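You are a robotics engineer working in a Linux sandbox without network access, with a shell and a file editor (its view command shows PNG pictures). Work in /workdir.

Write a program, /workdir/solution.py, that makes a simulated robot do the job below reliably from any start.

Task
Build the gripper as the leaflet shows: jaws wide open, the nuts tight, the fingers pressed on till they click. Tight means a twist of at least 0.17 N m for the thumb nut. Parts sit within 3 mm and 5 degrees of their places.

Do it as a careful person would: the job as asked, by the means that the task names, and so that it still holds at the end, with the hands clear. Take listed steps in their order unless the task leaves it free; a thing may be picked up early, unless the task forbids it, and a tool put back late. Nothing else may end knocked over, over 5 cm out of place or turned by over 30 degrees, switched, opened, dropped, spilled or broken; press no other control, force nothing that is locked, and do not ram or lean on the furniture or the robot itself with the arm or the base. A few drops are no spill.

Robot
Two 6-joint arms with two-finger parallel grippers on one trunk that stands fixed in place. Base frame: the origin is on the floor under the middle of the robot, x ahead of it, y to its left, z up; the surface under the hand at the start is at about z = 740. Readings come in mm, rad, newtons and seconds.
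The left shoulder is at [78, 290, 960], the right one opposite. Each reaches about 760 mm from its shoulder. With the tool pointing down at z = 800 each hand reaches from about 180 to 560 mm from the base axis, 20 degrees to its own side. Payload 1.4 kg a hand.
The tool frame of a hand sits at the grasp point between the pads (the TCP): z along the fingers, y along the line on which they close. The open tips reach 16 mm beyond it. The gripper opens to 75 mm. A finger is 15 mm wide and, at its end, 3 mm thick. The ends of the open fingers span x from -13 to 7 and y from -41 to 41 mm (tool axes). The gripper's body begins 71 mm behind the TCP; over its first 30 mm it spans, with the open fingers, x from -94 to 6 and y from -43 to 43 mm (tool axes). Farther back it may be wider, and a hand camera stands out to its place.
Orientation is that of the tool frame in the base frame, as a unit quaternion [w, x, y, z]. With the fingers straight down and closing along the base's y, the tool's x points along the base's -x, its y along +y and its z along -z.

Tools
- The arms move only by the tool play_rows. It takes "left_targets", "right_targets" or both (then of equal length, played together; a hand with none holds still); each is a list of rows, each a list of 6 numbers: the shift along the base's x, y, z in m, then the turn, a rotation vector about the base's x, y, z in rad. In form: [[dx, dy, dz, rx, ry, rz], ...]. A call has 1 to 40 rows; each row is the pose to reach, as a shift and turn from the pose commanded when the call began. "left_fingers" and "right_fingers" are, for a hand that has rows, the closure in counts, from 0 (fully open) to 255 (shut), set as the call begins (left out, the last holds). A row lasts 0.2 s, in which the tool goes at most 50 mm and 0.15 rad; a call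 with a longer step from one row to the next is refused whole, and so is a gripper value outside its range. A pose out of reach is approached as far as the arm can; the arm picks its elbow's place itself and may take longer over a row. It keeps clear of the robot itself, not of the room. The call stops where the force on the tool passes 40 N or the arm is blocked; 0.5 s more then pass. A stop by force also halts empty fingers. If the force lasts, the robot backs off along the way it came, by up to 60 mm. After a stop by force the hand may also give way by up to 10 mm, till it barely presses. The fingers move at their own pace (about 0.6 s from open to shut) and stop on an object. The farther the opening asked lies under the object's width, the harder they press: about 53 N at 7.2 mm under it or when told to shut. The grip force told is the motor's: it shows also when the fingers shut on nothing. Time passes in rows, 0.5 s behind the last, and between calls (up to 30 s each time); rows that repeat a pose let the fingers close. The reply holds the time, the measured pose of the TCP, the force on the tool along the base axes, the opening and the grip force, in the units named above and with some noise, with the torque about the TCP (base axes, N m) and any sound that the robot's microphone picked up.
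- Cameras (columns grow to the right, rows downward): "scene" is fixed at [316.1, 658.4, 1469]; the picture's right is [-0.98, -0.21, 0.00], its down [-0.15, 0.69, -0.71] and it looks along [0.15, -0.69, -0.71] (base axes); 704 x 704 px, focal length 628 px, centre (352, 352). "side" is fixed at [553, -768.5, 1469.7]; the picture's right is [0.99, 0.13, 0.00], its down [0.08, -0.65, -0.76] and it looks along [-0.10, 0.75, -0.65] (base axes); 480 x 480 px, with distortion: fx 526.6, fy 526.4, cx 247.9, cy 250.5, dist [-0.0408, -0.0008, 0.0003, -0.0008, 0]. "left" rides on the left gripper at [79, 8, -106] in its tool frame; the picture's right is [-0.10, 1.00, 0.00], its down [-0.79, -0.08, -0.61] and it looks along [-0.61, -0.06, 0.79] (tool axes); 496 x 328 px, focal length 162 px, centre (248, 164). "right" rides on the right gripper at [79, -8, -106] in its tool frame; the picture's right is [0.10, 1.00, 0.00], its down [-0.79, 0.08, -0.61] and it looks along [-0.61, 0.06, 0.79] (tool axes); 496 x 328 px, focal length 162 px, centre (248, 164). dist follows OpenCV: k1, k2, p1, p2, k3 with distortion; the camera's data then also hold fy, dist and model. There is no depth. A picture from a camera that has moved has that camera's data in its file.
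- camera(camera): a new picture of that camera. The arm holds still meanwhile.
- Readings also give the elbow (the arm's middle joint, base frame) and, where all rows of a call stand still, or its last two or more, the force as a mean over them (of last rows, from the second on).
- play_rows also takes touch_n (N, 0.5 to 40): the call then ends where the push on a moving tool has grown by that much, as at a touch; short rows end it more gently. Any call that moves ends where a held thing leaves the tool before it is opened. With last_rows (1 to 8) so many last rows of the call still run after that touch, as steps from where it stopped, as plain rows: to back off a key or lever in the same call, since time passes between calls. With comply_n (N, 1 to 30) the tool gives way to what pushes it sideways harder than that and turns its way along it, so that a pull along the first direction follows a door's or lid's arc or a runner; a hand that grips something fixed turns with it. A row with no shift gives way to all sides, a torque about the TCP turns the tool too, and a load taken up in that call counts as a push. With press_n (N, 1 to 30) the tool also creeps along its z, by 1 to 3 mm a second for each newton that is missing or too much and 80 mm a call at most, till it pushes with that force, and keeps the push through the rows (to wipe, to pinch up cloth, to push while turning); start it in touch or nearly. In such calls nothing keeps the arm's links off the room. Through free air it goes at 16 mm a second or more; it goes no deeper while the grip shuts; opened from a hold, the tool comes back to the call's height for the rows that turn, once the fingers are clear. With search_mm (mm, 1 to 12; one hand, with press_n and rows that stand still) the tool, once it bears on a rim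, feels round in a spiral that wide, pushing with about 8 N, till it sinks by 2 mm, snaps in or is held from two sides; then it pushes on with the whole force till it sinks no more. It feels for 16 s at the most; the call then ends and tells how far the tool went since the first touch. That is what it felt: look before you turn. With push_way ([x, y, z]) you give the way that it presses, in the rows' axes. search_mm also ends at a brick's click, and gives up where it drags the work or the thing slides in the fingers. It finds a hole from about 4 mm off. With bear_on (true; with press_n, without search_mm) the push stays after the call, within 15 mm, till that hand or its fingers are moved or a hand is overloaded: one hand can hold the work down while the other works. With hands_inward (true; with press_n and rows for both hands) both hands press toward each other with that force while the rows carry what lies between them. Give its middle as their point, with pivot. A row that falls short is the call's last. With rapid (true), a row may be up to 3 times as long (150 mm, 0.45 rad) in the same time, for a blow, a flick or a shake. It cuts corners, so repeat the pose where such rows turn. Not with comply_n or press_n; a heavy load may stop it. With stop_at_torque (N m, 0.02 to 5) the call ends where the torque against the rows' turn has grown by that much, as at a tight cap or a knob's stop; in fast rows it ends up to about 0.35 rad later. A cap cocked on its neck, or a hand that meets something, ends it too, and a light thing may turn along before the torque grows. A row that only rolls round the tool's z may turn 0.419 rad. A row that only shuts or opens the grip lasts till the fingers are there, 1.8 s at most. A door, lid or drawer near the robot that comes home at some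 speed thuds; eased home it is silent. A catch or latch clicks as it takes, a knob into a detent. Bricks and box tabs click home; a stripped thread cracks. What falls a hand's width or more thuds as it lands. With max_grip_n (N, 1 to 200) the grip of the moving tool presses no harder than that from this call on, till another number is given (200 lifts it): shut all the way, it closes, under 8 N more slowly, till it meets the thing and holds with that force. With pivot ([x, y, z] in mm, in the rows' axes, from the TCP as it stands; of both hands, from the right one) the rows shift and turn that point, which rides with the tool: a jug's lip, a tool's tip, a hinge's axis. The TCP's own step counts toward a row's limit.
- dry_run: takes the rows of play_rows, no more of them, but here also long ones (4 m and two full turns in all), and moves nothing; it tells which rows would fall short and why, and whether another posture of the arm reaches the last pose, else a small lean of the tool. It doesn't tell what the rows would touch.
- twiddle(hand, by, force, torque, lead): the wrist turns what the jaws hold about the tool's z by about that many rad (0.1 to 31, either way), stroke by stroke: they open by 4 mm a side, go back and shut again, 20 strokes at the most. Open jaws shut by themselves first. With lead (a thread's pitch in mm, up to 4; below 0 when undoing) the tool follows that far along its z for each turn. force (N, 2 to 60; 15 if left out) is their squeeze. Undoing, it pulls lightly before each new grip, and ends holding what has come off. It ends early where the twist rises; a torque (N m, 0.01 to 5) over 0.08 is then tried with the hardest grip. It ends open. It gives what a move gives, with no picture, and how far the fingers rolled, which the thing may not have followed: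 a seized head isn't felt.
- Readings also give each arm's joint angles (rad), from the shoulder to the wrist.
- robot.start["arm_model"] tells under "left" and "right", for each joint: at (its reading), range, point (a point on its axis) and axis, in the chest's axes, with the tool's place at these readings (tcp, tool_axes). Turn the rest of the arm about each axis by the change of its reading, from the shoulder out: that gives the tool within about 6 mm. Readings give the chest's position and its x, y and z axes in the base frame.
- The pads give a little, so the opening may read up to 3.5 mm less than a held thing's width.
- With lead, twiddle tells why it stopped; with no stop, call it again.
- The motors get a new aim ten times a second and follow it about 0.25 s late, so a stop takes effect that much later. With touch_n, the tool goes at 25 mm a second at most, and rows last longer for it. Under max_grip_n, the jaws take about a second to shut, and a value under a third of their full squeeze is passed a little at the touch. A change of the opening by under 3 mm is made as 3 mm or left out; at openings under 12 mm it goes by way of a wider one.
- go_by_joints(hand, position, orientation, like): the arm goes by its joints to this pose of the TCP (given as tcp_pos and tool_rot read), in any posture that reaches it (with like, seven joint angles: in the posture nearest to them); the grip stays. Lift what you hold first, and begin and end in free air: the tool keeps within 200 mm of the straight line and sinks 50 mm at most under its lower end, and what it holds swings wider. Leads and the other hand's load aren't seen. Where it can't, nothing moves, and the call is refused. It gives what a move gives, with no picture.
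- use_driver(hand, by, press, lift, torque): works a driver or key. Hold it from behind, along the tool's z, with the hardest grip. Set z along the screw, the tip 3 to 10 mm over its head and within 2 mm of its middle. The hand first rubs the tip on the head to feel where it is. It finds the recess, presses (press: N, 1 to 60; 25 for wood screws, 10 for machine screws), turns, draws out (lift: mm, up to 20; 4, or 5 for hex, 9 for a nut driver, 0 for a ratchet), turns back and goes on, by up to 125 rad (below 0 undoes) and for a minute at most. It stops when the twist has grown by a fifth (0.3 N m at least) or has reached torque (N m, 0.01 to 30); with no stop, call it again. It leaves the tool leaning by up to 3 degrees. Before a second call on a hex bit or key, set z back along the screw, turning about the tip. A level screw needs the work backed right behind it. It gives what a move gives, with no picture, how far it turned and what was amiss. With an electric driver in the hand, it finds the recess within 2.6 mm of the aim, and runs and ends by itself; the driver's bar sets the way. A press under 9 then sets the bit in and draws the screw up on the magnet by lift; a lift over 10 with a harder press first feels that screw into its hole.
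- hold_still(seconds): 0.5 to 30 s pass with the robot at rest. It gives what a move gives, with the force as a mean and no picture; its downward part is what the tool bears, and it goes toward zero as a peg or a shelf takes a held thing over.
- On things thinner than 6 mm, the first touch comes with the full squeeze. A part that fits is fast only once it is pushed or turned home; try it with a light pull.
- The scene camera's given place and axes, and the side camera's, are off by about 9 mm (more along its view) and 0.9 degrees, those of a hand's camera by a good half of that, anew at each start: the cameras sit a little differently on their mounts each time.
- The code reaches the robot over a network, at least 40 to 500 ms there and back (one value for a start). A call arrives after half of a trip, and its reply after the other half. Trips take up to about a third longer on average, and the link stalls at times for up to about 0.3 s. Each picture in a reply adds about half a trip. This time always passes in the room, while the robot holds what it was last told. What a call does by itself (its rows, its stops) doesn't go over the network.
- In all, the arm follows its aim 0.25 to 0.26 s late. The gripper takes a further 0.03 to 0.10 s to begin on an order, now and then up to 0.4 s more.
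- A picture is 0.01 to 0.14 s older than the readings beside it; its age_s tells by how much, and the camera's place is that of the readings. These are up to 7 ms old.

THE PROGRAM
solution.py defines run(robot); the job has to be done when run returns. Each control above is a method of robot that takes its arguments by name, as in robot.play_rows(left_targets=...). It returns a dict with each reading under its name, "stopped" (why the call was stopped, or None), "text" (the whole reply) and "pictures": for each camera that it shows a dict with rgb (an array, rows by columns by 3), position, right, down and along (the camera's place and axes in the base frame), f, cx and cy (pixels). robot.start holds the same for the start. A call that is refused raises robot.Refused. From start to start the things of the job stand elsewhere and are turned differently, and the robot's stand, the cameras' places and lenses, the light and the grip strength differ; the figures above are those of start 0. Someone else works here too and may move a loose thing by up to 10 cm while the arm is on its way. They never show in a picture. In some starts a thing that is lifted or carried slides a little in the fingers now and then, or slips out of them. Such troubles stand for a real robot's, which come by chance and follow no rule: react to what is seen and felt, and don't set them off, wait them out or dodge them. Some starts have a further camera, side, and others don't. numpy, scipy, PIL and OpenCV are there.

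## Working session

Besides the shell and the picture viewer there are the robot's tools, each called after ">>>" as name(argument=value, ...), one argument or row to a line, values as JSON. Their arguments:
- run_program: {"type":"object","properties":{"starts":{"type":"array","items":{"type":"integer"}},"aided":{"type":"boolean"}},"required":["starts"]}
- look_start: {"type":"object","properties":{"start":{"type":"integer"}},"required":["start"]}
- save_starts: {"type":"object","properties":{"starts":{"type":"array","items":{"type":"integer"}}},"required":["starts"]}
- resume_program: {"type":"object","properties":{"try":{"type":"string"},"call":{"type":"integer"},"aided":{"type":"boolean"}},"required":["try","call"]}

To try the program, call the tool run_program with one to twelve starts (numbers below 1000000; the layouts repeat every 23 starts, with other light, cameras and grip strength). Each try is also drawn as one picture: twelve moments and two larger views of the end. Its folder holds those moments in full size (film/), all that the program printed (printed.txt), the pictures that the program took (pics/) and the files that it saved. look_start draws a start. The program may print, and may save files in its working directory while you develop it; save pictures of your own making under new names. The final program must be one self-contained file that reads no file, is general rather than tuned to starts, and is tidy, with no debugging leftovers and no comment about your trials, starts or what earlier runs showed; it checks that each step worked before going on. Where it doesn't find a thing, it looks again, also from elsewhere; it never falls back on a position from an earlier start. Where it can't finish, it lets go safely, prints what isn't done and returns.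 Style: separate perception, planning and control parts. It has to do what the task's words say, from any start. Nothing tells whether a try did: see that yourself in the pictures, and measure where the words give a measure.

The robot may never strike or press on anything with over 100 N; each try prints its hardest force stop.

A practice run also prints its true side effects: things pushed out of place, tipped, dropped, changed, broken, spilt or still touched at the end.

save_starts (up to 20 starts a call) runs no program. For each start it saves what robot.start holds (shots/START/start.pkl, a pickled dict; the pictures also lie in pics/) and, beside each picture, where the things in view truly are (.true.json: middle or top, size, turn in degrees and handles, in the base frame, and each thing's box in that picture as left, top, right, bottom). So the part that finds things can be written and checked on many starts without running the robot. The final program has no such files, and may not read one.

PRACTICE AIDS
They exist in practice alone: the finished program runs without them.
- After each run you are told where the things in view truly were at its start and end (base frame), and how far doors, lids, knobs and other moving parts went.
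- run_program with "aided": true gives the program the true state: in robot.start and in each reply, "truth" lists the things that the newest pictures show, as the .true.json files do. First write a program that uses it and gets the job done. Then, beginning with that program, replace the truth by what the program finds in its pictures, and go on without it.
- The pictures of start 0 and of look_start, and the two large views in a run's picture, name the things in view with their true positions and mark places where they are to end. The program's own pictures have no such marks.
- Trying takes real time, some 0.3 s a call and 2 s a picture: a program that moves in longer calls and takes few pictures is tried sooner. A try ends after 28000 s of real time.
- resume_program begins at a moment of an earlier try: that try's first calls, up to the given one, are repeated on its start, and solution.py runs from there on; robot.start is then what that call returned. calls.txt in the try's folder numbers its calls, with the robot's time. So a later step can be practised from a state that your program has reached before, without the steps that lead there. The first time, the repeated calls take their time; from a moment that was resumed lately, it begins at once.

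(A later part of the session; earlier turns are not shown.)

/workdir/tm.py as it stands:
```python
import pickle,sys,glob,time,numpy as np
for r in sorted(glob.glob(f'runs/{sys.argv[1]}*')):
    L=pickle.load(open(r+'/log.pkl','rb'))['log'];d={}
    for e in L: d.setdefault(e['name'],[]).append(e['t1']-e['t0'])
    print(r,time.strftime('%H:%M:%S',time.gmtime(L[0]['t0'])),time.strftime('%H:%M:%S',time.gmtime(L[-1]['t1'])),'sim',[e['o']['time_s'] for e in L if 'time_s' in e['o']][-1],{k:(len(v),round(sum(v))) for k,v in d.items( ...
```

```bash
cd /workdir; cat src/80_job.py; cat build.py; cat exp/rig.py; cat dev.py lg.sh
```

```text
# ======================================================================================
# The job: find the kit, bring the palm within reach, and follow the leaflet.
# ======================================================================================

WIDE_OPEN = RACK_STOP - 1.8
PATIENCE = {"palm": 14, "wheel": 30, "pinion": 12, "rack": 20, "keeper": 20, "nut": 50, "finger": 24, "pad": 20, "jaws": 6}


class Builder(Fitter):
    def __init__(self, robot):
        super().__init__(robot)
        self.palm_known = self.palm_placed = False
        self.patience, self.in_hand_last = dict(PATIENCE), None

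    def get_ready(self):
        for arm in self.arms:
            self.park(arm)
            arm.mount = fit_mount(arm)

    def pictures(self, near=None):
        """Ever more pictures of the table: by the scene camera first, then by the hands'."""
        yield self.scene()
        yield from self.sweep(near)

    def locate_palm(self):
        """Search for the palm, and calibrate both arms and the scene camera on it."""
        world = self.world
        for picture in self.pictures():
            fit = find_palm(picture, world.assembly())
            log("find palm", fit.agreement, fit.samples, fit.pose[:3, 3])
            keep("findpalm", picture, None, [(PALM, fit.pose)])
            if fit.good(0.5, 60):
                world.calibration.move_palm(fit.pose)
                if self.calibrate_all():
                    return
        raise Trouble("the palm is not found")

    def calibrate_all(self):
        world = self.world
        arms = sorted(self.arms, key=lambda arm: norm(world.palm[:3, 3] - shoulder(arm.side)))
        self.palm_known = any([self.calibrate(arm, CALIBRATION_VIEWS) > 2 for arm in arms])
        if self.palm_known:
            picture = self.scene()
            fit = find_palm(picture, world.assembly(), near=world.palm)
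            log("scene palm", fit.agreement, fit.samples, displacement(fit.pose, world.palm) * (1, 1, 1, 57, 57, 57))
            if fit.good(0.5, 60) and gap(fit.pose, world.palm) < 60:
                self.scene_correction = world.palm @ inverse(fit.pose) @ self.scene_correction
        return self.palm_known

    def look_for(self, kinds, near=None):
        """Look over the table until all the parts of these kinds are known."""
        world = self.world
        for picture in self.pictures(near):
            world.see_loose(picture)
            keep("look", picture, None, world.bodies())
            if all(sum(part.kind == kind and not part.missed for part in world.loose + world.fitted) >= COUNTS[kind] for kind in kinds):
                break
        log("inventory", {kind: sum(part.kind == kind for part in world.loose) for kind in COUNTS})

    def carry(self, part, move):
        log("==", part.kind, move.arm.name, move.cost, "tilt", [round(math.degrees(math.acos(-0.99999 * (at @ move.grip.tool)[2, 2]))) for at in (move.start, move.goal)], move.grip.width, move.start[:3, 3], move.goal[:3, 3])
        self.in_hand_last = part
        self.take(part, move)
        self.rise(move.arm)

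    def move_aside(self, part, reserved=()):
        """Bring a part to a free spot, or draw it nearer if no grip reaches it."""
        places = resting_places(Terrain(self.world.bodies(part) + list(reserved)), part.kind, [0, part.rest()[0]])
        move = best_move(self.arms, self.terrain(part), part, Goals(places.reshape(-1, 4, 4)))
        if move is None:
            return self.draw_nearer(part)
        self.carry(part, move)
        self.put_down(move.goal)

    def draw_nearer(self, part):
        plan = plan_drag(self.arms, self.terrain(part), part)
        if plan is None:
            raise Trouble(f"the {part.kind} cannot be reached")
        log("== drag", part.kind, plan.arm.name, part.middle(), plan.shift)
        self.in_hand_last = part
        self.drag(part, plan)

    def place_palm(self):
        """One step towards having the palm where a hand can work straight down on all of it."""
        world = self.world
        if not self.palm_known:
            self.locate_palm()
            self.look_for(COUNTS)
        palm = Part("palm", world.palm)
        for site, in_the_way in itertools.islice(sites(world), 200):
            if gap(site, palm.pose) < 1:
                self.palm_placed = True
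                return
            terrain = Terrain([body for body in world.bodies(palm) if all(body[1] is not part.pose for part in in_the_way)])
            move = best_move(self.arms, terrain, palm, Goals([site, site @ HALF_TURN]))
            if move and in_the_way:
                return self.move_aside(in_the_way[0], [(PALM, site)])
            if move:
                self.carry(palm, move)
                self.put_down(move.goal)
                self.calibrate_all()
                return
        raise Trouble("the palm cannot be brought within reach")

    def advance(self, kind):
        """Bring one part of a kind to its place, or a move nearer to that."""
        world = self.world
        for part in world.fitted:
            if part.kind == "nut" and not part.fast:
                return self.screw(part)
        if not any(part.kind == kind for part in world.loose):
            self.look_for([kind])
        parts = sorted((part for part in world.loose if part.kind == kind),
                       key=lambda part: (part.missed, part is not self.in_hand_last, min(norm(part.middle() - shoulder(side)) for side in (1, -1))))
        if not parts:
            raise Trouble(f"no {kind} is found")
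        palm = world.palm
        for part in parts:
            terrain = self.terrain(part)
            for goals in stages(self.arms, terrain, kind, [palm @ place for place in world.open_places(kind)]):
                move = best_move(self.arms, terrain, part, goals)
                if move:
                    self.carry(part, move)
                    return self.insert(inverse(palm) @ move.goal) if goals.final else self.put_down(move.goal)
        self.draw_nearer(parts[0])

    def set_aside(self):
        """Leave the held part on a free spot of the table."""
        load, terrain = self.load, self.terrain()
        places = resting_places(terrain, load.part.kind, range(1 if load.part.kind == "keeper" else len(RESTS[load.part.kind]))).reshape(-1, 4, 4)
        costs = Goals(places).leaving_costs(load.arm, terrain, load.part.kind, [Grip(inverse(load.pose), load.width + PAD_GIVE, 0)])
        self.put_down(places[costs.argmin()])

    def recover(self):
        """After a trouble: get the hands clear, and look where things are now."""
        world, lost = self.world, None
        if self.load and (self.load.slipped_out() or self.load.part in world.fitted):
            lost, self.load = self.load, None
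        for arm in self.arms:
            if arm.tool()[0, 3] > 200:
                if self.load:
                    arm.push(0)
                else:
                    arm.set_jaws(arm.opening + 9, max_grip_n=200)
                if arm.tool()[2, 3] < TABLE_Z + 120:
                    self.rise(arm)
        if self.load:
            self.set_aside()
        elif self.palm_known:
            self.look_for([self.in_hand_last.kind] if self.in_hand_last and self.in_hand_last.kind in COUNTS else [], lost and lost.body()[1][:3, 3])

    def to_do(self):
        """The steps of the leaflet that are not done yet, in their order."""
        fitted = self.world.fitted
        steps = ["palm"] * (not self.palm_placed)
        steps += [kind for kind, count in COUNTS.items() if sum(part.kind == kind and part.fast for part in fitted) < count]
        if "rack" not in steps and any(part.kind == "rack" and travel_of(part.pose) < WIDE_OPEN for part in fitted):
            steps.insert(0, "jaws")
        return steps

    def work(self):
        upset = False
        while self.to_do() and self.patience[self.to_do()[0]]:
            step = self.to_do()[0]
            checkpoint(self)
            self.patience[step] -= 1
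            try:
                if upset:
                    self.recover()
                elif step == "palm":
                    self.place_palm()
                elif step == "jaws":
                    self.widen()
                else:
                    self.advance(step)
                upset = False
            except Replan:
                log("REPLAN")
                upset = self.load is not None
            except (Trouble, self.robot.Refused) as trouble:
                print(f"Trouble with the {step}: {trouble}")
                upset = True
        self.finish()

    def finish(self):
        for arm in self.arms:
            self.park(arm)
        print("Not done: " + ", ".join(self.to_do()) if self.to_do() else "The gripper is built.")


def run(robot):
    builder = Builder(robot)
    builder.get_ready()
    builder.work()
"""build.py            final file;   build.py dev [state.pkl] ['extra code']   with the logging rig"""
import sys,glob,re
src=''.join(open(f).read() for f in sorted(glob.glob('/workdir/src/[0-9]*.py')))
if sys.argv[1:]:
    src+=open('/workdir/exp/rig.py').read()
    for a in sys.argv[2:]: src+=f'RESUME = {"/workdir/"+a!r}\n' if a.endswith('.pkl') else open(a).read() if a.endswith('.py') else a+'\n'
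else: src=re.sub(r'^ *(log|keep|checkpoint)\(.*\n','',src,flags=re.M)
compile(src,'solution.py','exec');open('/workdir/solution.py','w').write(src);print(len(src.splitlines()),'lines')


# ---------------------------------------------------------------- development only
import pickle, time, traceback, sys, io
np.set_printoptions(precision=1, suppress=True, linewidth=200)
LOG, SHOTS, NOW, SPY = [], [], [0.0], [None]
OUT = []
def log(*a):
    print("%4.0f" % NOW[0], *[round(float(x), 2) if isinstance(x, (float, np.floating)) else (np.array2string(x, precision=2) if isinstance(x, np.ndarray) and np.abs(x).max(initial=0) < 1 else x) for x in a], flush=True, file=OUT[0])
_print = print
def print(*a, **k):
    if "file" not in k: log("PRINT", *a)
    _print(*a, **k)
class Spy:
    def __init__(s, robot):
        s.r, s.start, s.Refused, s.truth, s.n = robot, robot.start, robot.Refused, robot.start.get("truth"), 0
    def __getattr__(s, name):
        def call(**kw):
            t0 = time.time(); o = getattr(s.r, name)(**kw)
            s.n += 1
            NOW[0] = o.get("time_s", NOW[0])
            if o.get("truth"): s.truth = o["truth"]
            LOG.append(dict(name=name, kw=kw, o={k: v for k, v in o.items() if k != "pictures"}, n=s.n, t0=t0, t1=time.time()))
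            if o.get("stopped"): log("STOP", s.n, name, o["stopped"][:110])
            extra = [k for k in o if k not in KEYS and not k.startswith(("left", "right", "stop"))]
            if extra: log("call", s.n, name, str({k: o[k] for k in extra})[:250])
            return o
        return call
KEYS = {"arm_model", "stopped", "text", "time_s", "chest position", "chest axes", "truth", "pictures", "taken"}
NAMED = dict(SHAPES, stand=STAND)
def keep(tag, picture, arm, bodies, **kw):
    if picture is None: return
    names = {id(v): k for k, v in NAMED.items()}
    SHOTS.append(dict(tag=tag, png=cv2.imencode(".png", picture.rgb.astype(np.uint8))[1], camera=picture.camera, f=picture.f, cx=picture.centre[0] + .5, cy=picture.centre[1] + .5, time=NOW[0], n=SPY[0].n,
                      hand=arm and (arm.side, arm.opening, arm.tool()), bodies=[(names[id(s)], f.copy()) for s, f in bodies], truth=SPY[0].truth, **kw))
    log("pic", len(SHOTS) - 1, tag)
def dump():
    pickle.dump(dict(log=LOG, shots=SHOTS), open("log.pkl", "wb"))
class Saver(pickle.Pickler):
    def persistent_id(s, o):
        if o is SPY[0]: return ("robot", "")
        if isinstance(o, Shape): return ("shape", [k for k, v in NAMED.items() if v is o][0])
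        if isinstance(o, type) and globals().get(o.__name__) is o and o.__module__ == Shape.__module__: return ("class", o.__name__)
class Loader(pickle.Unpickler):
    def persistent_load(s, p): return SPY[0] if p[0] == "robot" else NAMED[p[1]] if p[0] == "shape" else globals()[p[1]]
def checkpoint(builder):
    import os; os.makedirs("states", exist_ok=True)
    with open("states/%d.pkl" % SPY[0].n, "wb") as f: Saver(f).dump(builder)
    log("-- checkpoint", SPY[0].n, builder.to_do()[:1], "cpu", round(time.process_time()))
RESUME = None
final_run = run
def run(robot):
    SPY[0] = spy = Spy(robot); OUT[:] = [open('full.txt', 'w')]
    try:
        if RESUME:
            spy.n = int(RESUME.split("/")[-1][:-4]); builder = Loader(open(RESUME, "rb")).load(); builder.work()
        else: final_run(spy)
    except Exception:
        log(traceback.format_exc()); _print(traceback.format_exc()[-600:])
    dump()
import glob,pickle,json,sys
def source(upto='99',skip=()):
    return ''.join(open(f).read() for f in sorted(glob.glob('/workdir/src/[0-9]*.py')) if f.split('/')[-1][:2]<=upto and f.split('/')[-1][:2] not in skip)
for _f in sorted(glob.glob('/workdir/src/[0-9]*.py')): exec(compile(open(_f).read(),_f,'exec'))
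np.set_printoptions(precision=2,suppress=True,linewidth=200)
def log(*a): print(*a)
import tools
from tools import sheet,bright,pics
def given(p): return pose(p['position'],np.array([p['right'],p['down'],p['along']]).T)
def draw(pic,bodies,others=(),fx=4,box=None,pad=12,creases=True,gamma=.7):
    o=Outline(pic,bodies,others,creases)
    if box is None:
        px=np.concatenate([pic.project(apply(f,s.corners)) for s,f in bodies])
        H,W=pic.free.shape
        x0,y0=np.clip(px.min(0)-pad,0,[W-20,H-20]).astype(int);x1,y1=np.clip(px.max(0)+pad,[x0+20,y0+20],[W,H]).astype(int)
    else: x0,y0,x1,y1=box
    if fx>50: fx=fx/max(x1-x0,y1-y0)
    im=cv2.resize(bright(pic.rgb[y0:y1,x0:x1],gamma),None,fx=fx,fy=fx,interpolation=cv2.INTER_CUBIC)
    for p,c in zip(o.pixels,o.contour):
        u=((p-[x0,y0]+.5)*fx-.5)*16
        cv2.circle(im,(int(u[0]),int(u[1])),18,(255,255,255) if c else (0,0,255),-1,cv2.LINE_AA,4)
    return im
def keep(*a,**k): pass
def checkpoint(*a): pass
def rundir(run): return sorted(glob.glob(f'/workdir/runs/{run}*'))[-1] if not run.startswith('/') else run
class Shots:
    def __init__(s,run): s.S=pickle.load(open(rundir(run)+'/log.pkl','rb'))['shots']
    def __len__(s): return len(s.S)
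    def __getitem__(s,i):
        d=dict(s.S[i]);d['rgb']=cv2.imdecode(d['png'],1);p=Picture(d,d['camera'])
        if d['hand']: p.hand=hand_bodies(*d['hand'])
        d['pic']=p;d['B']=[(SH_[k],f) for k,f in d['bodies']];return d
shots=Shots
def calls(run): return pickle.load(open(rundir(run)+'/log.pkl','rb'))['log']
SH_=dict(SHAPES,stand=STAND)
#!/bin/bash
# lg.sh run from to [exclude regex]
awk -v a=$2 -v b=$3 '$1>=a && $1<=b' $(ls -d runs/$1*|tail -1)/full.txt | grep -vE "^ *[0-9]+ (${4:-hover|palm|back|fitted rack}) " | sed -E 's/np\.float(64|32)//g; s/ +/ /g; s/\[ /[/g; s/ \]/]/g' | cut -c1-${W:-140}
```

```bash
cd /workdir; ls runs | tail -8; grep -hE "heard|press|lowered" runs/018_start22/full.txt | sed -E 's/np\.float(64|32)//g; s/ +/ /g' | cut -c1-150 | tail -42; python3 tm.py 018
```

```text
014_start3
015_start3
016_start3
017_start3
018_start0
018_start22
018_start3
018_start7
 191 lowered 6 [ 0.19 -0.54 -0.92 -0.26 -0.25 0.01] [ 0.1 1.5 10. ]
 220 lowered 6 [-0.2 0.6 -2.5 0.3 0.3 -0.3] [-0.1 0.3 9.3]
 252 lowered 6 [-0.2 -0.7 -1.2 -0.1 -0. -0. ] [-0.4 0.1 12.7]
 295 lowered 6 [ 0.7 -1.5 -2.8 -0.3 -0.2 -0.1] [ 2.3 2.2 10.9]
 324 lowered 6 [-0.5 -2.8 -0.3 -0.6 0.3 -0.1] [-1.1 -2.4 10.7]
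 357 lowered 6 [ 1.9 -2.4 -0.8 -0.2 -0.3 -0.2] [-0.9 -0.4 9.9]
 424 lowered 6 [ 1.6 0.4 0.1 -0.1 -0.1 -0.3] [ 1.1 -0.8 9.5]
 477 lowered 6 [-0. -1.8 0.4 -0.4 0.1 -0.1] [0.8 0.1 9.3]
 511 lowered 6 [-0.65 -0.84 0.46 -0.74 0.35 -0.05] [-0.6 -0.7 9.5]
1527 lowered 6 [-1.2 -0.2 -0.5 -0.1 0.1 0.1] [-1.4 -0.1 9.3]
1528 press 12 [-1.6 -0.6 -0.8 -0.3 0.2 0. ] [ 0.2 -0.9 10.1] 
1530 press 16 [-3.1 -1.3 -1.4 -0.4 0.4 -0.1] [-0.4 0.3 11.6] 
1531 press 20 [-2.6 -0.6 -1.4 -0.3 0.5 0.1] [-0.8 0.1 11.9] 
1532 press 24 [-3. -1.1 -2.2 -0.4 0.5 0. ] [ 0.4 -0.9 15. ] 
1534 call 563 play_rows {'heard': 'snap'}
1534 press 28 [-3.5 -0.9 -3.5 -0.4 0.6 0.1] [-0.1 -0.5 18.6] snap
1635 lowered 6 [-0.3 -0.32 0.67 -0.08 0.1 0.13] [ 0.3 0.8 10.4]
1636 call 605 play_rows {'heard': 'snap'}
1636 press 12 [-1.4 -0. -1.5 0. 0.3 0.2] [ 1.2 0.8 14.5] snap
1687 lowered 6 [-2.2 -0.8 7.9 0.1 0.2 0.1] [-1.1 -0.5 9.6]
1689 press 12 [-3. -1.1 4.9 -0.1 0.2 0.2] [ 0.2 -1.3 16.7] 
1690 press 16 [-3.9 -1.4 2.6 -0.2 0.5 0.1] [ 0.2 -0.6 18.7] 
1692 press 20 [-3.8 -0.9 -0.1 -0. 0.8 0.2] [-1.4 -0.1 22.6] 
1693 press 24 [-3.8 -2.3 -0.9 -0.8 0.3 0.2] [ 1.5 -1.4 19.5] 
1695 press 28 [-5.5 -2. -4.7 0.2 1.4 0.2] [ 0.1 -0.3 25.3] 
1724 lowered 6 [-3.5 -1.9 -3.1 -1.2 1.1 0.9] [-1.8 -0.6 7.8]
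1726 press 12 [-4.8 -2.6 -3.7 -1.2 1.3 0.8] [ 0.2 -0.9 9.2] 
1727 press 16 [-5. -1.8 -3.6 -1.3 1.6 0.9] [-0.6 -0.8 9.6] 
1729 press 20 [-5.7 -2.8 -5.5 -1.3 1.7 0.8] [-0.3 -0.7 15.8] 
1730 press 24 [-6.7 -1.9 -5.5 -1.2 1.9 0.9] [ 1.4 -3. 17.5] 
1732 press 28 [-6.8 -2.3 -6.8 -1.2 1.8 0.8] [-0.3 -2. 20.1] 
runs/018_start0 19:35:35 20:32:54 sim 1816.4 {'go_by_joints': (15, 15), 'play_rows': (517, 3189), 'camera': (141, 149)} own 85
runs/018_start22 19:35:36 20:33:38 sim 1763.1 {'go_by_joints': (10, 9), 'play_rows': (538, 3260), 'camera': (126, 129)} own 84
runs/018_start3 19:35:37 20:30:50 sim 1743.6 {'go_by_joints': (7, 8), 'play_rows': (426, 2952), 'camera': (112, 176)} own 178
runs/018_start7 19:35:36 20:00:38 sim 1015.5 {'go_by_joints': (4, 5), 'play_rows': (268, 1237), 'camera': (107, 173)} own 87
```

```bash
cd /workdir; grep -hE "stroke|twists|first turn" runs/018_start22/full.txt | sed -E 's/np\.float(64|32)//g; s/ +/ /g' | cut -c1-170 | head -34; grep -hE "peck|seen|==" runs/018_start22/full.txt | sed -E 's/np\.float(64|32)//g; s/ +/ /g' | cut -c1-120 | tail -50
```

```text
 549 first turn [ 0.5 -1.4 6.3 -2. 1.1 171.4] [1.5 1.3 3.8] [ 0.01 -0.07 0.05]
 574 stroke 36.2 [-1.2 -0.4 -1.6] [1.9 1.6 3.7] [-0.06 -0.04 0.06] 23.0
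 591 stroke 35.63 [-1.2 -0.1 -1.3] [1.3 0.5 3.2] [ 0.05 -0.11 0.08] 23.0
 607 stroke 35.05 [-0.99 -0.4 -0.19] [1. 1.9 3.5] [ 0. -0.05 0.04] 23.0
 624 stroke 34.48 [-0.8 -0.6 -1.8] [0.7 1.3 4.4] [ 0. -0.09 0.02] 22.4
 647 stroke 33.91 [-1.3 0.4 -1. ] [2.1 2. 3.6] [-0.03 -0.03 0.06] 22.6
 663 stroke 33.34 [-0.9 -1.1 -0.6] [1.2 1.8 5.2] [ 0.04 -0.04 0.03] 22.6
 680 stroke 32.76 [-0.8 -0.4 -1.1] [1.3 0.4 5.1] [-0.06 -0.03 0.03] 22.6
 696 stroke 32.19 [-1. 0.1 -1.7] [1. 0.3 3.7] [ 0.06 -0.05 0.06] 23.0
 720 stroke 31.62 [-1.5 0.8 -1.4] [2.4 0.8 3.7] [ 0.05 -0.09 0.03] 23.0
 736 stroke 31.04 [-0.8 -0.3 -1.1] [-0.9 0.5 -1.7] [-0.07 0.03 -0.13] 22.6
 748 twists [0.17 0.23 0.23 0.28] [-0.4 1.1 -0.4] [1.8 0.9 8. ]
 782 first turn [ 0.8 -0.3 4.9 -0.5 0.5 164.7] [-0.8 1.9 2.5] [ 0.06 -0.17 0.04]
 811 stroke 36.2 [-0. 1.6 -0.5] [ 2.3 -1.5 4.1] [-0.04 0.04 0.06] 23.0
 828 stroke 35.63 [0.6 1.7 1.4] [ 2.1 -0.4 5.6] [0.04 0.06 0.05] 22.6
 845 stroke 35.05 [ 0. 1.4 -0.1] [ 1.5 -0.7 5.3] [-0.08 0.04 0.08] 22.4
 862 stroke 34.48 [-0.6 1.3 -0.2] [ 1.8 -1. 5.1] [-0.09 0. 0.03] 22.4
 885 stroke 33.91 [ 0.3 1.8 -0.6] [ 1.8 -0.6 3.7] [-0.11 0. 0.08] 22.6
 903 stroke 33.34 [-0.3 1.1 0.6] [ 2.9 -0.4 6.1] [-0.02 0.04 0.07] 22.8
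 919 stroke 32.76 [ 0.1 1.9 -0.1] [1.8 0. 4.4] [-0.08 -0.02 0.03] 23.0
 936 stroke 32.19 [-0. 1.5 0.6] [ 2.5 -1.3 5. ] [-0.09 0.03 0.01] 23.0
 960 stroke 31.62 [ 0.9 3. -0.7] [ 1.1 -1.9 4.1] [-0.05 -0.03 0.07] 22.8
 974 stroke 31.04 [-0.8 1.3 -0.2] [ 0.4 1.9 -0.1] [-0.01 0.06 -0.14] 22.4
 985 twists [0.2 0.24 0.34] [-0.5 0.2 -2.6] [-1.8 2.2 13.3]
1026 first turn [ 0.9 -1.1 4.6 -1.3 0.7 165.7] [1.6 2.4 4.9] [-0.08 0.04 0.04]
1053 stroke 36.2 [-1.2 0.7 -2.6] [1. 0.6 4.5] [-0.01 -0.12 0.04] 22.8
1070 stroke 35.63 [-0.4 -0.9 -2.5] [2.2 1.7 4.2] [-0.03 -0.02 0.04] 23.0
1086 stroke 35.05 [-0.2 -0.7 -1.7] [1.7 1.8 4.3] [-0.06 -0.07 0.03] 23.0
1103 stroke 34.48 [-0.1 -0.7 -2.5] [2.3 0.9 5. ] [ 0.03 -0.03 0.04] 23.0
1126 stroke 33.91 [-0.3 -0.8 -1.7] [1.7 1.1 4. ] [ 0.01 -0.06 0.05] 22.4
1143 stroke 33.34 [ 0.1 -0.5 -1.9] [1.7 0.8 5.7] [-0.01 -0.05 0.07] 22.4
1160 stroke 32.76 [-0.2 -0.2 -1.8] [2.5 1. 4. ] [-0.04 -0.06 0.03] 22.6
1177 stroke 32.19 [ 0.3 -1. -2. ] [2.2 0.2 5.7] [ 0.03 -0.06 0.06] 22.8
1202 stroke 31.62 [-0.5 -0.4 -2.8] [0.6 1. 3.3] [ 0.03 -0.1 0.03] 23.0
 299 == pinion right 2.13 tilt [25, 25] 34 [ 613.1 -102. 740. ] [345.7 3.7 752. ]
 323 peck [ 0.7 1.4 1.5 0.5 -0.3 0. ] [ 1.1 -0.8 1.2]
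 328 == rack right 0.06 tilt [0, 0] 9.6 [503. -93.3 740. ] [337.5 -21. 752. ]
 355 peck [-0.1 0.6 1.8 0.1 -0.1 -0.1] [0.1 0.2 1.1]
 360 == rack left 3.3 tilt [25, 25] 11.6 [633.3 255.4 740. ] [335. 155. 740.]
 399 == rack left 0.09 tilt [0, 0] 9.6 [332.6 156.4 740. ] [353.9 28.1 752. ]
 420 peck [ 2.5 -1.3 11.2 0.1 -0.4 -0.1] [ 0.1 -0.7 5. ]
 420 seen [ 2.5 -1.3 12.5 0.1 -0.4 -0.2]
 423 peck [-1.6 -0. 1.7 0.2 0.1 -0.3] [ 1.1 -0.9 0.3]
 454 == keeper right 0.87 tilt [0, 0] 31 [ 491.4 -202.3 749. ] [345.1 -41.7 764.7]
 475 peck [-0.2 0.2 7.5 0.2 -0.1 -0.2] [ 0. -0.4 1.1]
 480 == keeper right 1.01 tilt [5, 5] 31 [ 548.5 -227.8 749. ] [344. 50.8 764.7]
 510 peck [ 0.7 -0.5 5.6 0.3 -0.3 -0. ] [-0.1 -0.3 1. ]
 515 == nut right 0.0 tilt [0, 0] 24 [ 347.2 -262.2 740. ] [318.2 -41.9 770.7]
 539 peck [ 0.5 2.3 8.8 0.6 0.1 -0. ] [-2.5 -1.2 8.3]
 539 seen [0.9 2.6 9.7 0.2 0.1 0. ]
 543 peck [ 0.7 0.1 7. 0.1 -0.4 -0.2] [-0.8 -1.3 6. ]
 543 seen [ 0.6 0.7 6.9 -0.3 -0.6 -0.3]
 753 == nut right 0.0 tilt [0, 0] 24 [ 403. -290.6 740. ] [317.2 50.7 770.7]
 775 peck [ 0.1 -0.3 5.3 0. -0.1 0. ] [ 0.3 -0.7 5.4]
 775 seen [ 0.1 0.2 5.9 -0.2 0.3 0.1]
 991 == nut right 0.05 tilt [0, 0] 24 [ 531. -324.5 740. ] [372.4 -41.5 770.7]
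1019 peck [ 0.1 0.1 5. 0.1 -0.3 0.2] [-1.1 -0.7 5.8]
1019 seen [ 0.1 0.2 5.5 -0.1 -0.3 0. ]
1235 == nut left 0.17 tilt [0, 0] 24 [537.3 134.1 740. ] [371.4 50.9 770.7]
1267 peck [-0.4 -0.5 4.7 -0.1 -0.1 -0.2] [0.5 0. 4. ]
1267 seen [-0.7 -0.5 5.1 0.2 -0.1 -0.2]
1475 == finger left 8.12 tilt [45, 45] 16 [574.1 317. 750. ] [395. 155. 740.]
1503 == finger left 0.03 tilt [0, 0] 20 [398.1 153.9 740. ] [289.6 -8.1 772. ]
1525 peck [-0. 0.6 4.7 0.3 0.1 0. ] [-0.4 -0.1 1.1]
1540 == finger left 23.39 tilt [35, 35] 42 [577.1 37.5 750. ] [434.7 275. 750. ]
1577 == finger left 8.42 tilt [35, 55] 16 [434.8 274.4 750. ] [ 395. -175. 740.]
1607 == finger right 0.18 tilt [5, 5] 20 [ 397.5 -180.2 740. ] [399.9 17. 772. ]
1634 peck [0. 0.3 4.5 0. 0.1 0.1] [-0.3 -0.2 0.4]
1642 == pad left 0.04 tilt [0, 0] 20 [405.3 229.4 740. ] [289.2 4.4 810.1]
1668 peck [ 0.7 -1.1 19.3 -0.1 -0.1 0.1] [-0.5 -1.7 3.4]
1668 seen [ 0.7 0. 20.1 -0.3 -0.6 0. ]
1671 peck [ 0.5 -1.3 22.1 -0.2 0.1 -0.1] [0.7 0.1 7.1]
1671 seen [ 0.1 -1.1 22.2 -0.4 0. -0.1]
1675 peck [-1.9 0. 21.9 -0.2 -0.2 0.2] [ 0.8 -1. 8.3]
1675 seen [-2.4 0.5 21.8 -0.3 -1.2 0.1]
1678 peck [ 1.1 -1.9 21.9 -0. -0.1 -0.1] [-0.4 0.1 7.5]
1678 seen [ 1.7 -2. 21.7 0.1 0.2 0.1]
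1682 peck [ 0.2 -2.1 21.8 -0.1 -0.3 -0. ] [-0.3 0.4 6.1]
1682 seen [ 0.4 -2.6 21.6 0.6 0.3 -0.3]
1685 peck [ 0.5 0.4 19.6 -0.1 -0.3 0.1] [-0.3 -0.1 4.4]
1685 seen [ 0.8 1.1 19.2 0.1 -0.1 0.2]
1701 == pad left 0.47 tilt [10, 10] 20 [503. 33.3 740. ] [400.6 4.8 810.2]
1722 peck [ 0.2 3.1 19.1 0.7 0.1 0.1] [-0.5 -1.8 4.7]
1722 seen [-0.1 2.5 19.3 1.5 -0.3 0.4]
```

```bash
cd /workdir; grep -nE "STOP|PRINT|==|slid" runs/018_start7/full.txt | sed -E 's/np\.float(64|32)//g; s/ +/ /g' | cut -c1-150 | head -60; ls runs/018_start7; grep -iE "slid|slip|moved|someone" -r runs/018_start*/printed.txt | head; tail -20 runs/018_start7/printed.txt | cut -c1-400
```

```text
52: 84 == palm right 0.13 tilt [0, 0] 8 [ 505.8 -119.6 740. ] [330. 40. 740.]
85: 188 == wheel right 0.0 tilt [0, 0] 20 [ 434.6 -424.9 740. ] [315.7 -16.7 752. ]
101: 220 == wheel right 0.02 tilt [0, 0] 20 [ 433.9 -506.6 740. ] [292.1 73.1 752. ]
117: 254 == wheel right 0.09 tilt [5, 5] 20 [ 529.8 -455.6 740. ] [367.3 -2. 752. ]
133: 287 == wheel right 2.0 tilt [25, 25] 20 [603.4 -87.9 740. ] [344.2 87.9 752. ]
139: 293 == wheel right 2.89 tilt [30, 30] 20 [618.2 -77.3 740. ] [344.2 87.9 752. ]
155: 324 == pinion right 1.3 tilt [20, 20] 34 [ 591.5 -458.4 740. ] [329.5 35.4 752. ]
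171: 356 == rack left 0.06 tilt [0, 0] 9.6 [296.6 175.1 740. ] [331.7 61. 752. ]
181: 381 slid? 0.79 253 [ -2.5 0.1 14. -0.1 -13.1 0.8]
227: 408 PRINT Trouble with the rack: the rack did not enter
234: 425 == rack left 0.15 tilt [0, 0] 9.6 [362.7 183.5 740. ] [324.5 22. 752. ]
253: 451 == rack left 1.2 tilt [15, 15] 9.6 [501.4 139.7 740. ] [335.8 -27.8 752. ]
276: 498 == keeper right 0.9 tilt [0, 0] 31 [ 500.7 -318.7 749. ] [361.3 -40.7 764.7]
294: 542 == keeper right 1.23 tilt [0, 0] 31 [ 573. -314.3 749. ] [310.8 40.2 764.7]
315: 585 == nut right 0.02 tilt [0, 0] 24 [ 248.8 -475.2 740. ] [334.3 -53.2 770.7]
321: 603 STOP 231 play_rows stopped in row 11 (right hand): the held thing left the tool; the commanded pose is now the measured one
322: 603 PRINT Trouble with the nut: the nut slipped out
329: 611 == nut right 22.94 tilt [10, 10] 24 [ 214.6 -373.7 752. ] [ 440. -301.9 752. ]
336: 622 == nut right 4.03 tilt [30, 30] 24 [ 199.6 -356.6 740. ] [ 395. -175. 740.]
350: 658 == nut right 0.0 tilt [0, 0] 24 [ 397.2 -174.6 740. ] [334.3 -53.2 770.7]
364: 688 slid? 0.36 66 [-0.9 -0. 1. 0. -1.9 -0. ]
370: 692 slid? 0.36 66 [-1.4 -0.1 2. -0. 3.9 -0. ]
376: 697 slid? 0.38 66 [-1.1 -0.1 1.4 -0. 4.3 -0. ]
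382: 701 slid? 0.53 66 [-1.7 -0. 2.2 0. -2.8 -0. ]
388: 706 slid? 0.53 66 [-1.2 -0. 1.4 0. -2.6 -0. ]
394: 710 slid? 0.48 61 [-2.4 -0. 6.2 0. 9.1 -0. ]
397: 710 PRINT Trouble with the nut: the nut did not enter
404: 729 == nut right 0.0 tilt [0, 0] 24 [ 440.4 -294.8 740. ] [334.6 -51.6 770.7]
417: 751 slid? 0.46 54 [-1.2 -0. 1.4 0. -2.1 -0. ]
423: 755 slid? 0.4 55 [-1.6 0. 2.1 0. -2.3 0. ]
429: 759 slid? 0.39 54 [-1.1 -0.1 1.4 -0. 3.5 -0. ]
435: 763 slid? 0.4 55 [-1. -0. 1.2 0. -2.1 -0. ]
441: 768 slid? 0.52 54 [-1.4 -0. 1.9 0. -1.6 -0. ]
447: 772 slid? 0.42 55 [-1.5 -0. 1.9 0. -3.4 -0. ]
450: 772 PRINT Trouble with the nut: the nut did not enter
457: 791 == nut right 0.0 tilt [0, 0] 24 [ 439.8 -294.5 740. ] [287.2 28.3 770.7]
466: 809 slid? 0.89 56 [-2.1 -0.1 4.7 -0. 3.6 -0. ]
481: 846 PRINT Trouble with the nut: the jaws did not shut on the nut
491: 869 PRINT Trouble with the nut: the jaws did not shut on the nut
501: 893 PRINT Trouble with the nut: the jaws did not shut on the nut
511: 917 PRINT Trouble with the nut: the jaws did not shut on the nut
521: 940 PRINT Trouble with the nut: the jaws did not shut on the nut
531: 963 PRINT Trouble with the nut: the jaws did not shut on the nut
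541: 987 PRINT Trouble with the nut: the jaws did not shut on the nut
551:1011 PRINT Trouble with the nut: the jaws did not shut on the nut
552:1016 PRINT Not done: nut, finger, pad
calls.txt
film
film.png
full.txt
log.pkl
pics
printed.txt
solution.py
states
runs/018_start7/printed.txt:Trouble with the nut: the nut slipped out
Trouble with the rack: the rack did not enter
Trouble with the nut: the nut slipped out
Trouble with the nut: the nut did not enter
Trouble with the nut: the nut did not enter
Trouble with the nut: the jaws did not shut on the nut
Trouble with the nut: the jaws did not shut on the nut
Trouble with the nut: the jaws did not shut on the nut
Trouble with the nut: the jaws did not shut on the nut
Trouble with the nut: the jaws did not shut on the nut
Trouble with the nut: the jaws did not shut on the nut
Trouble with the nut: the jaws did not shut on the nut
Trouble with the nut: the jaws did not shut on the nut
Not done: nut, finger, pad
```

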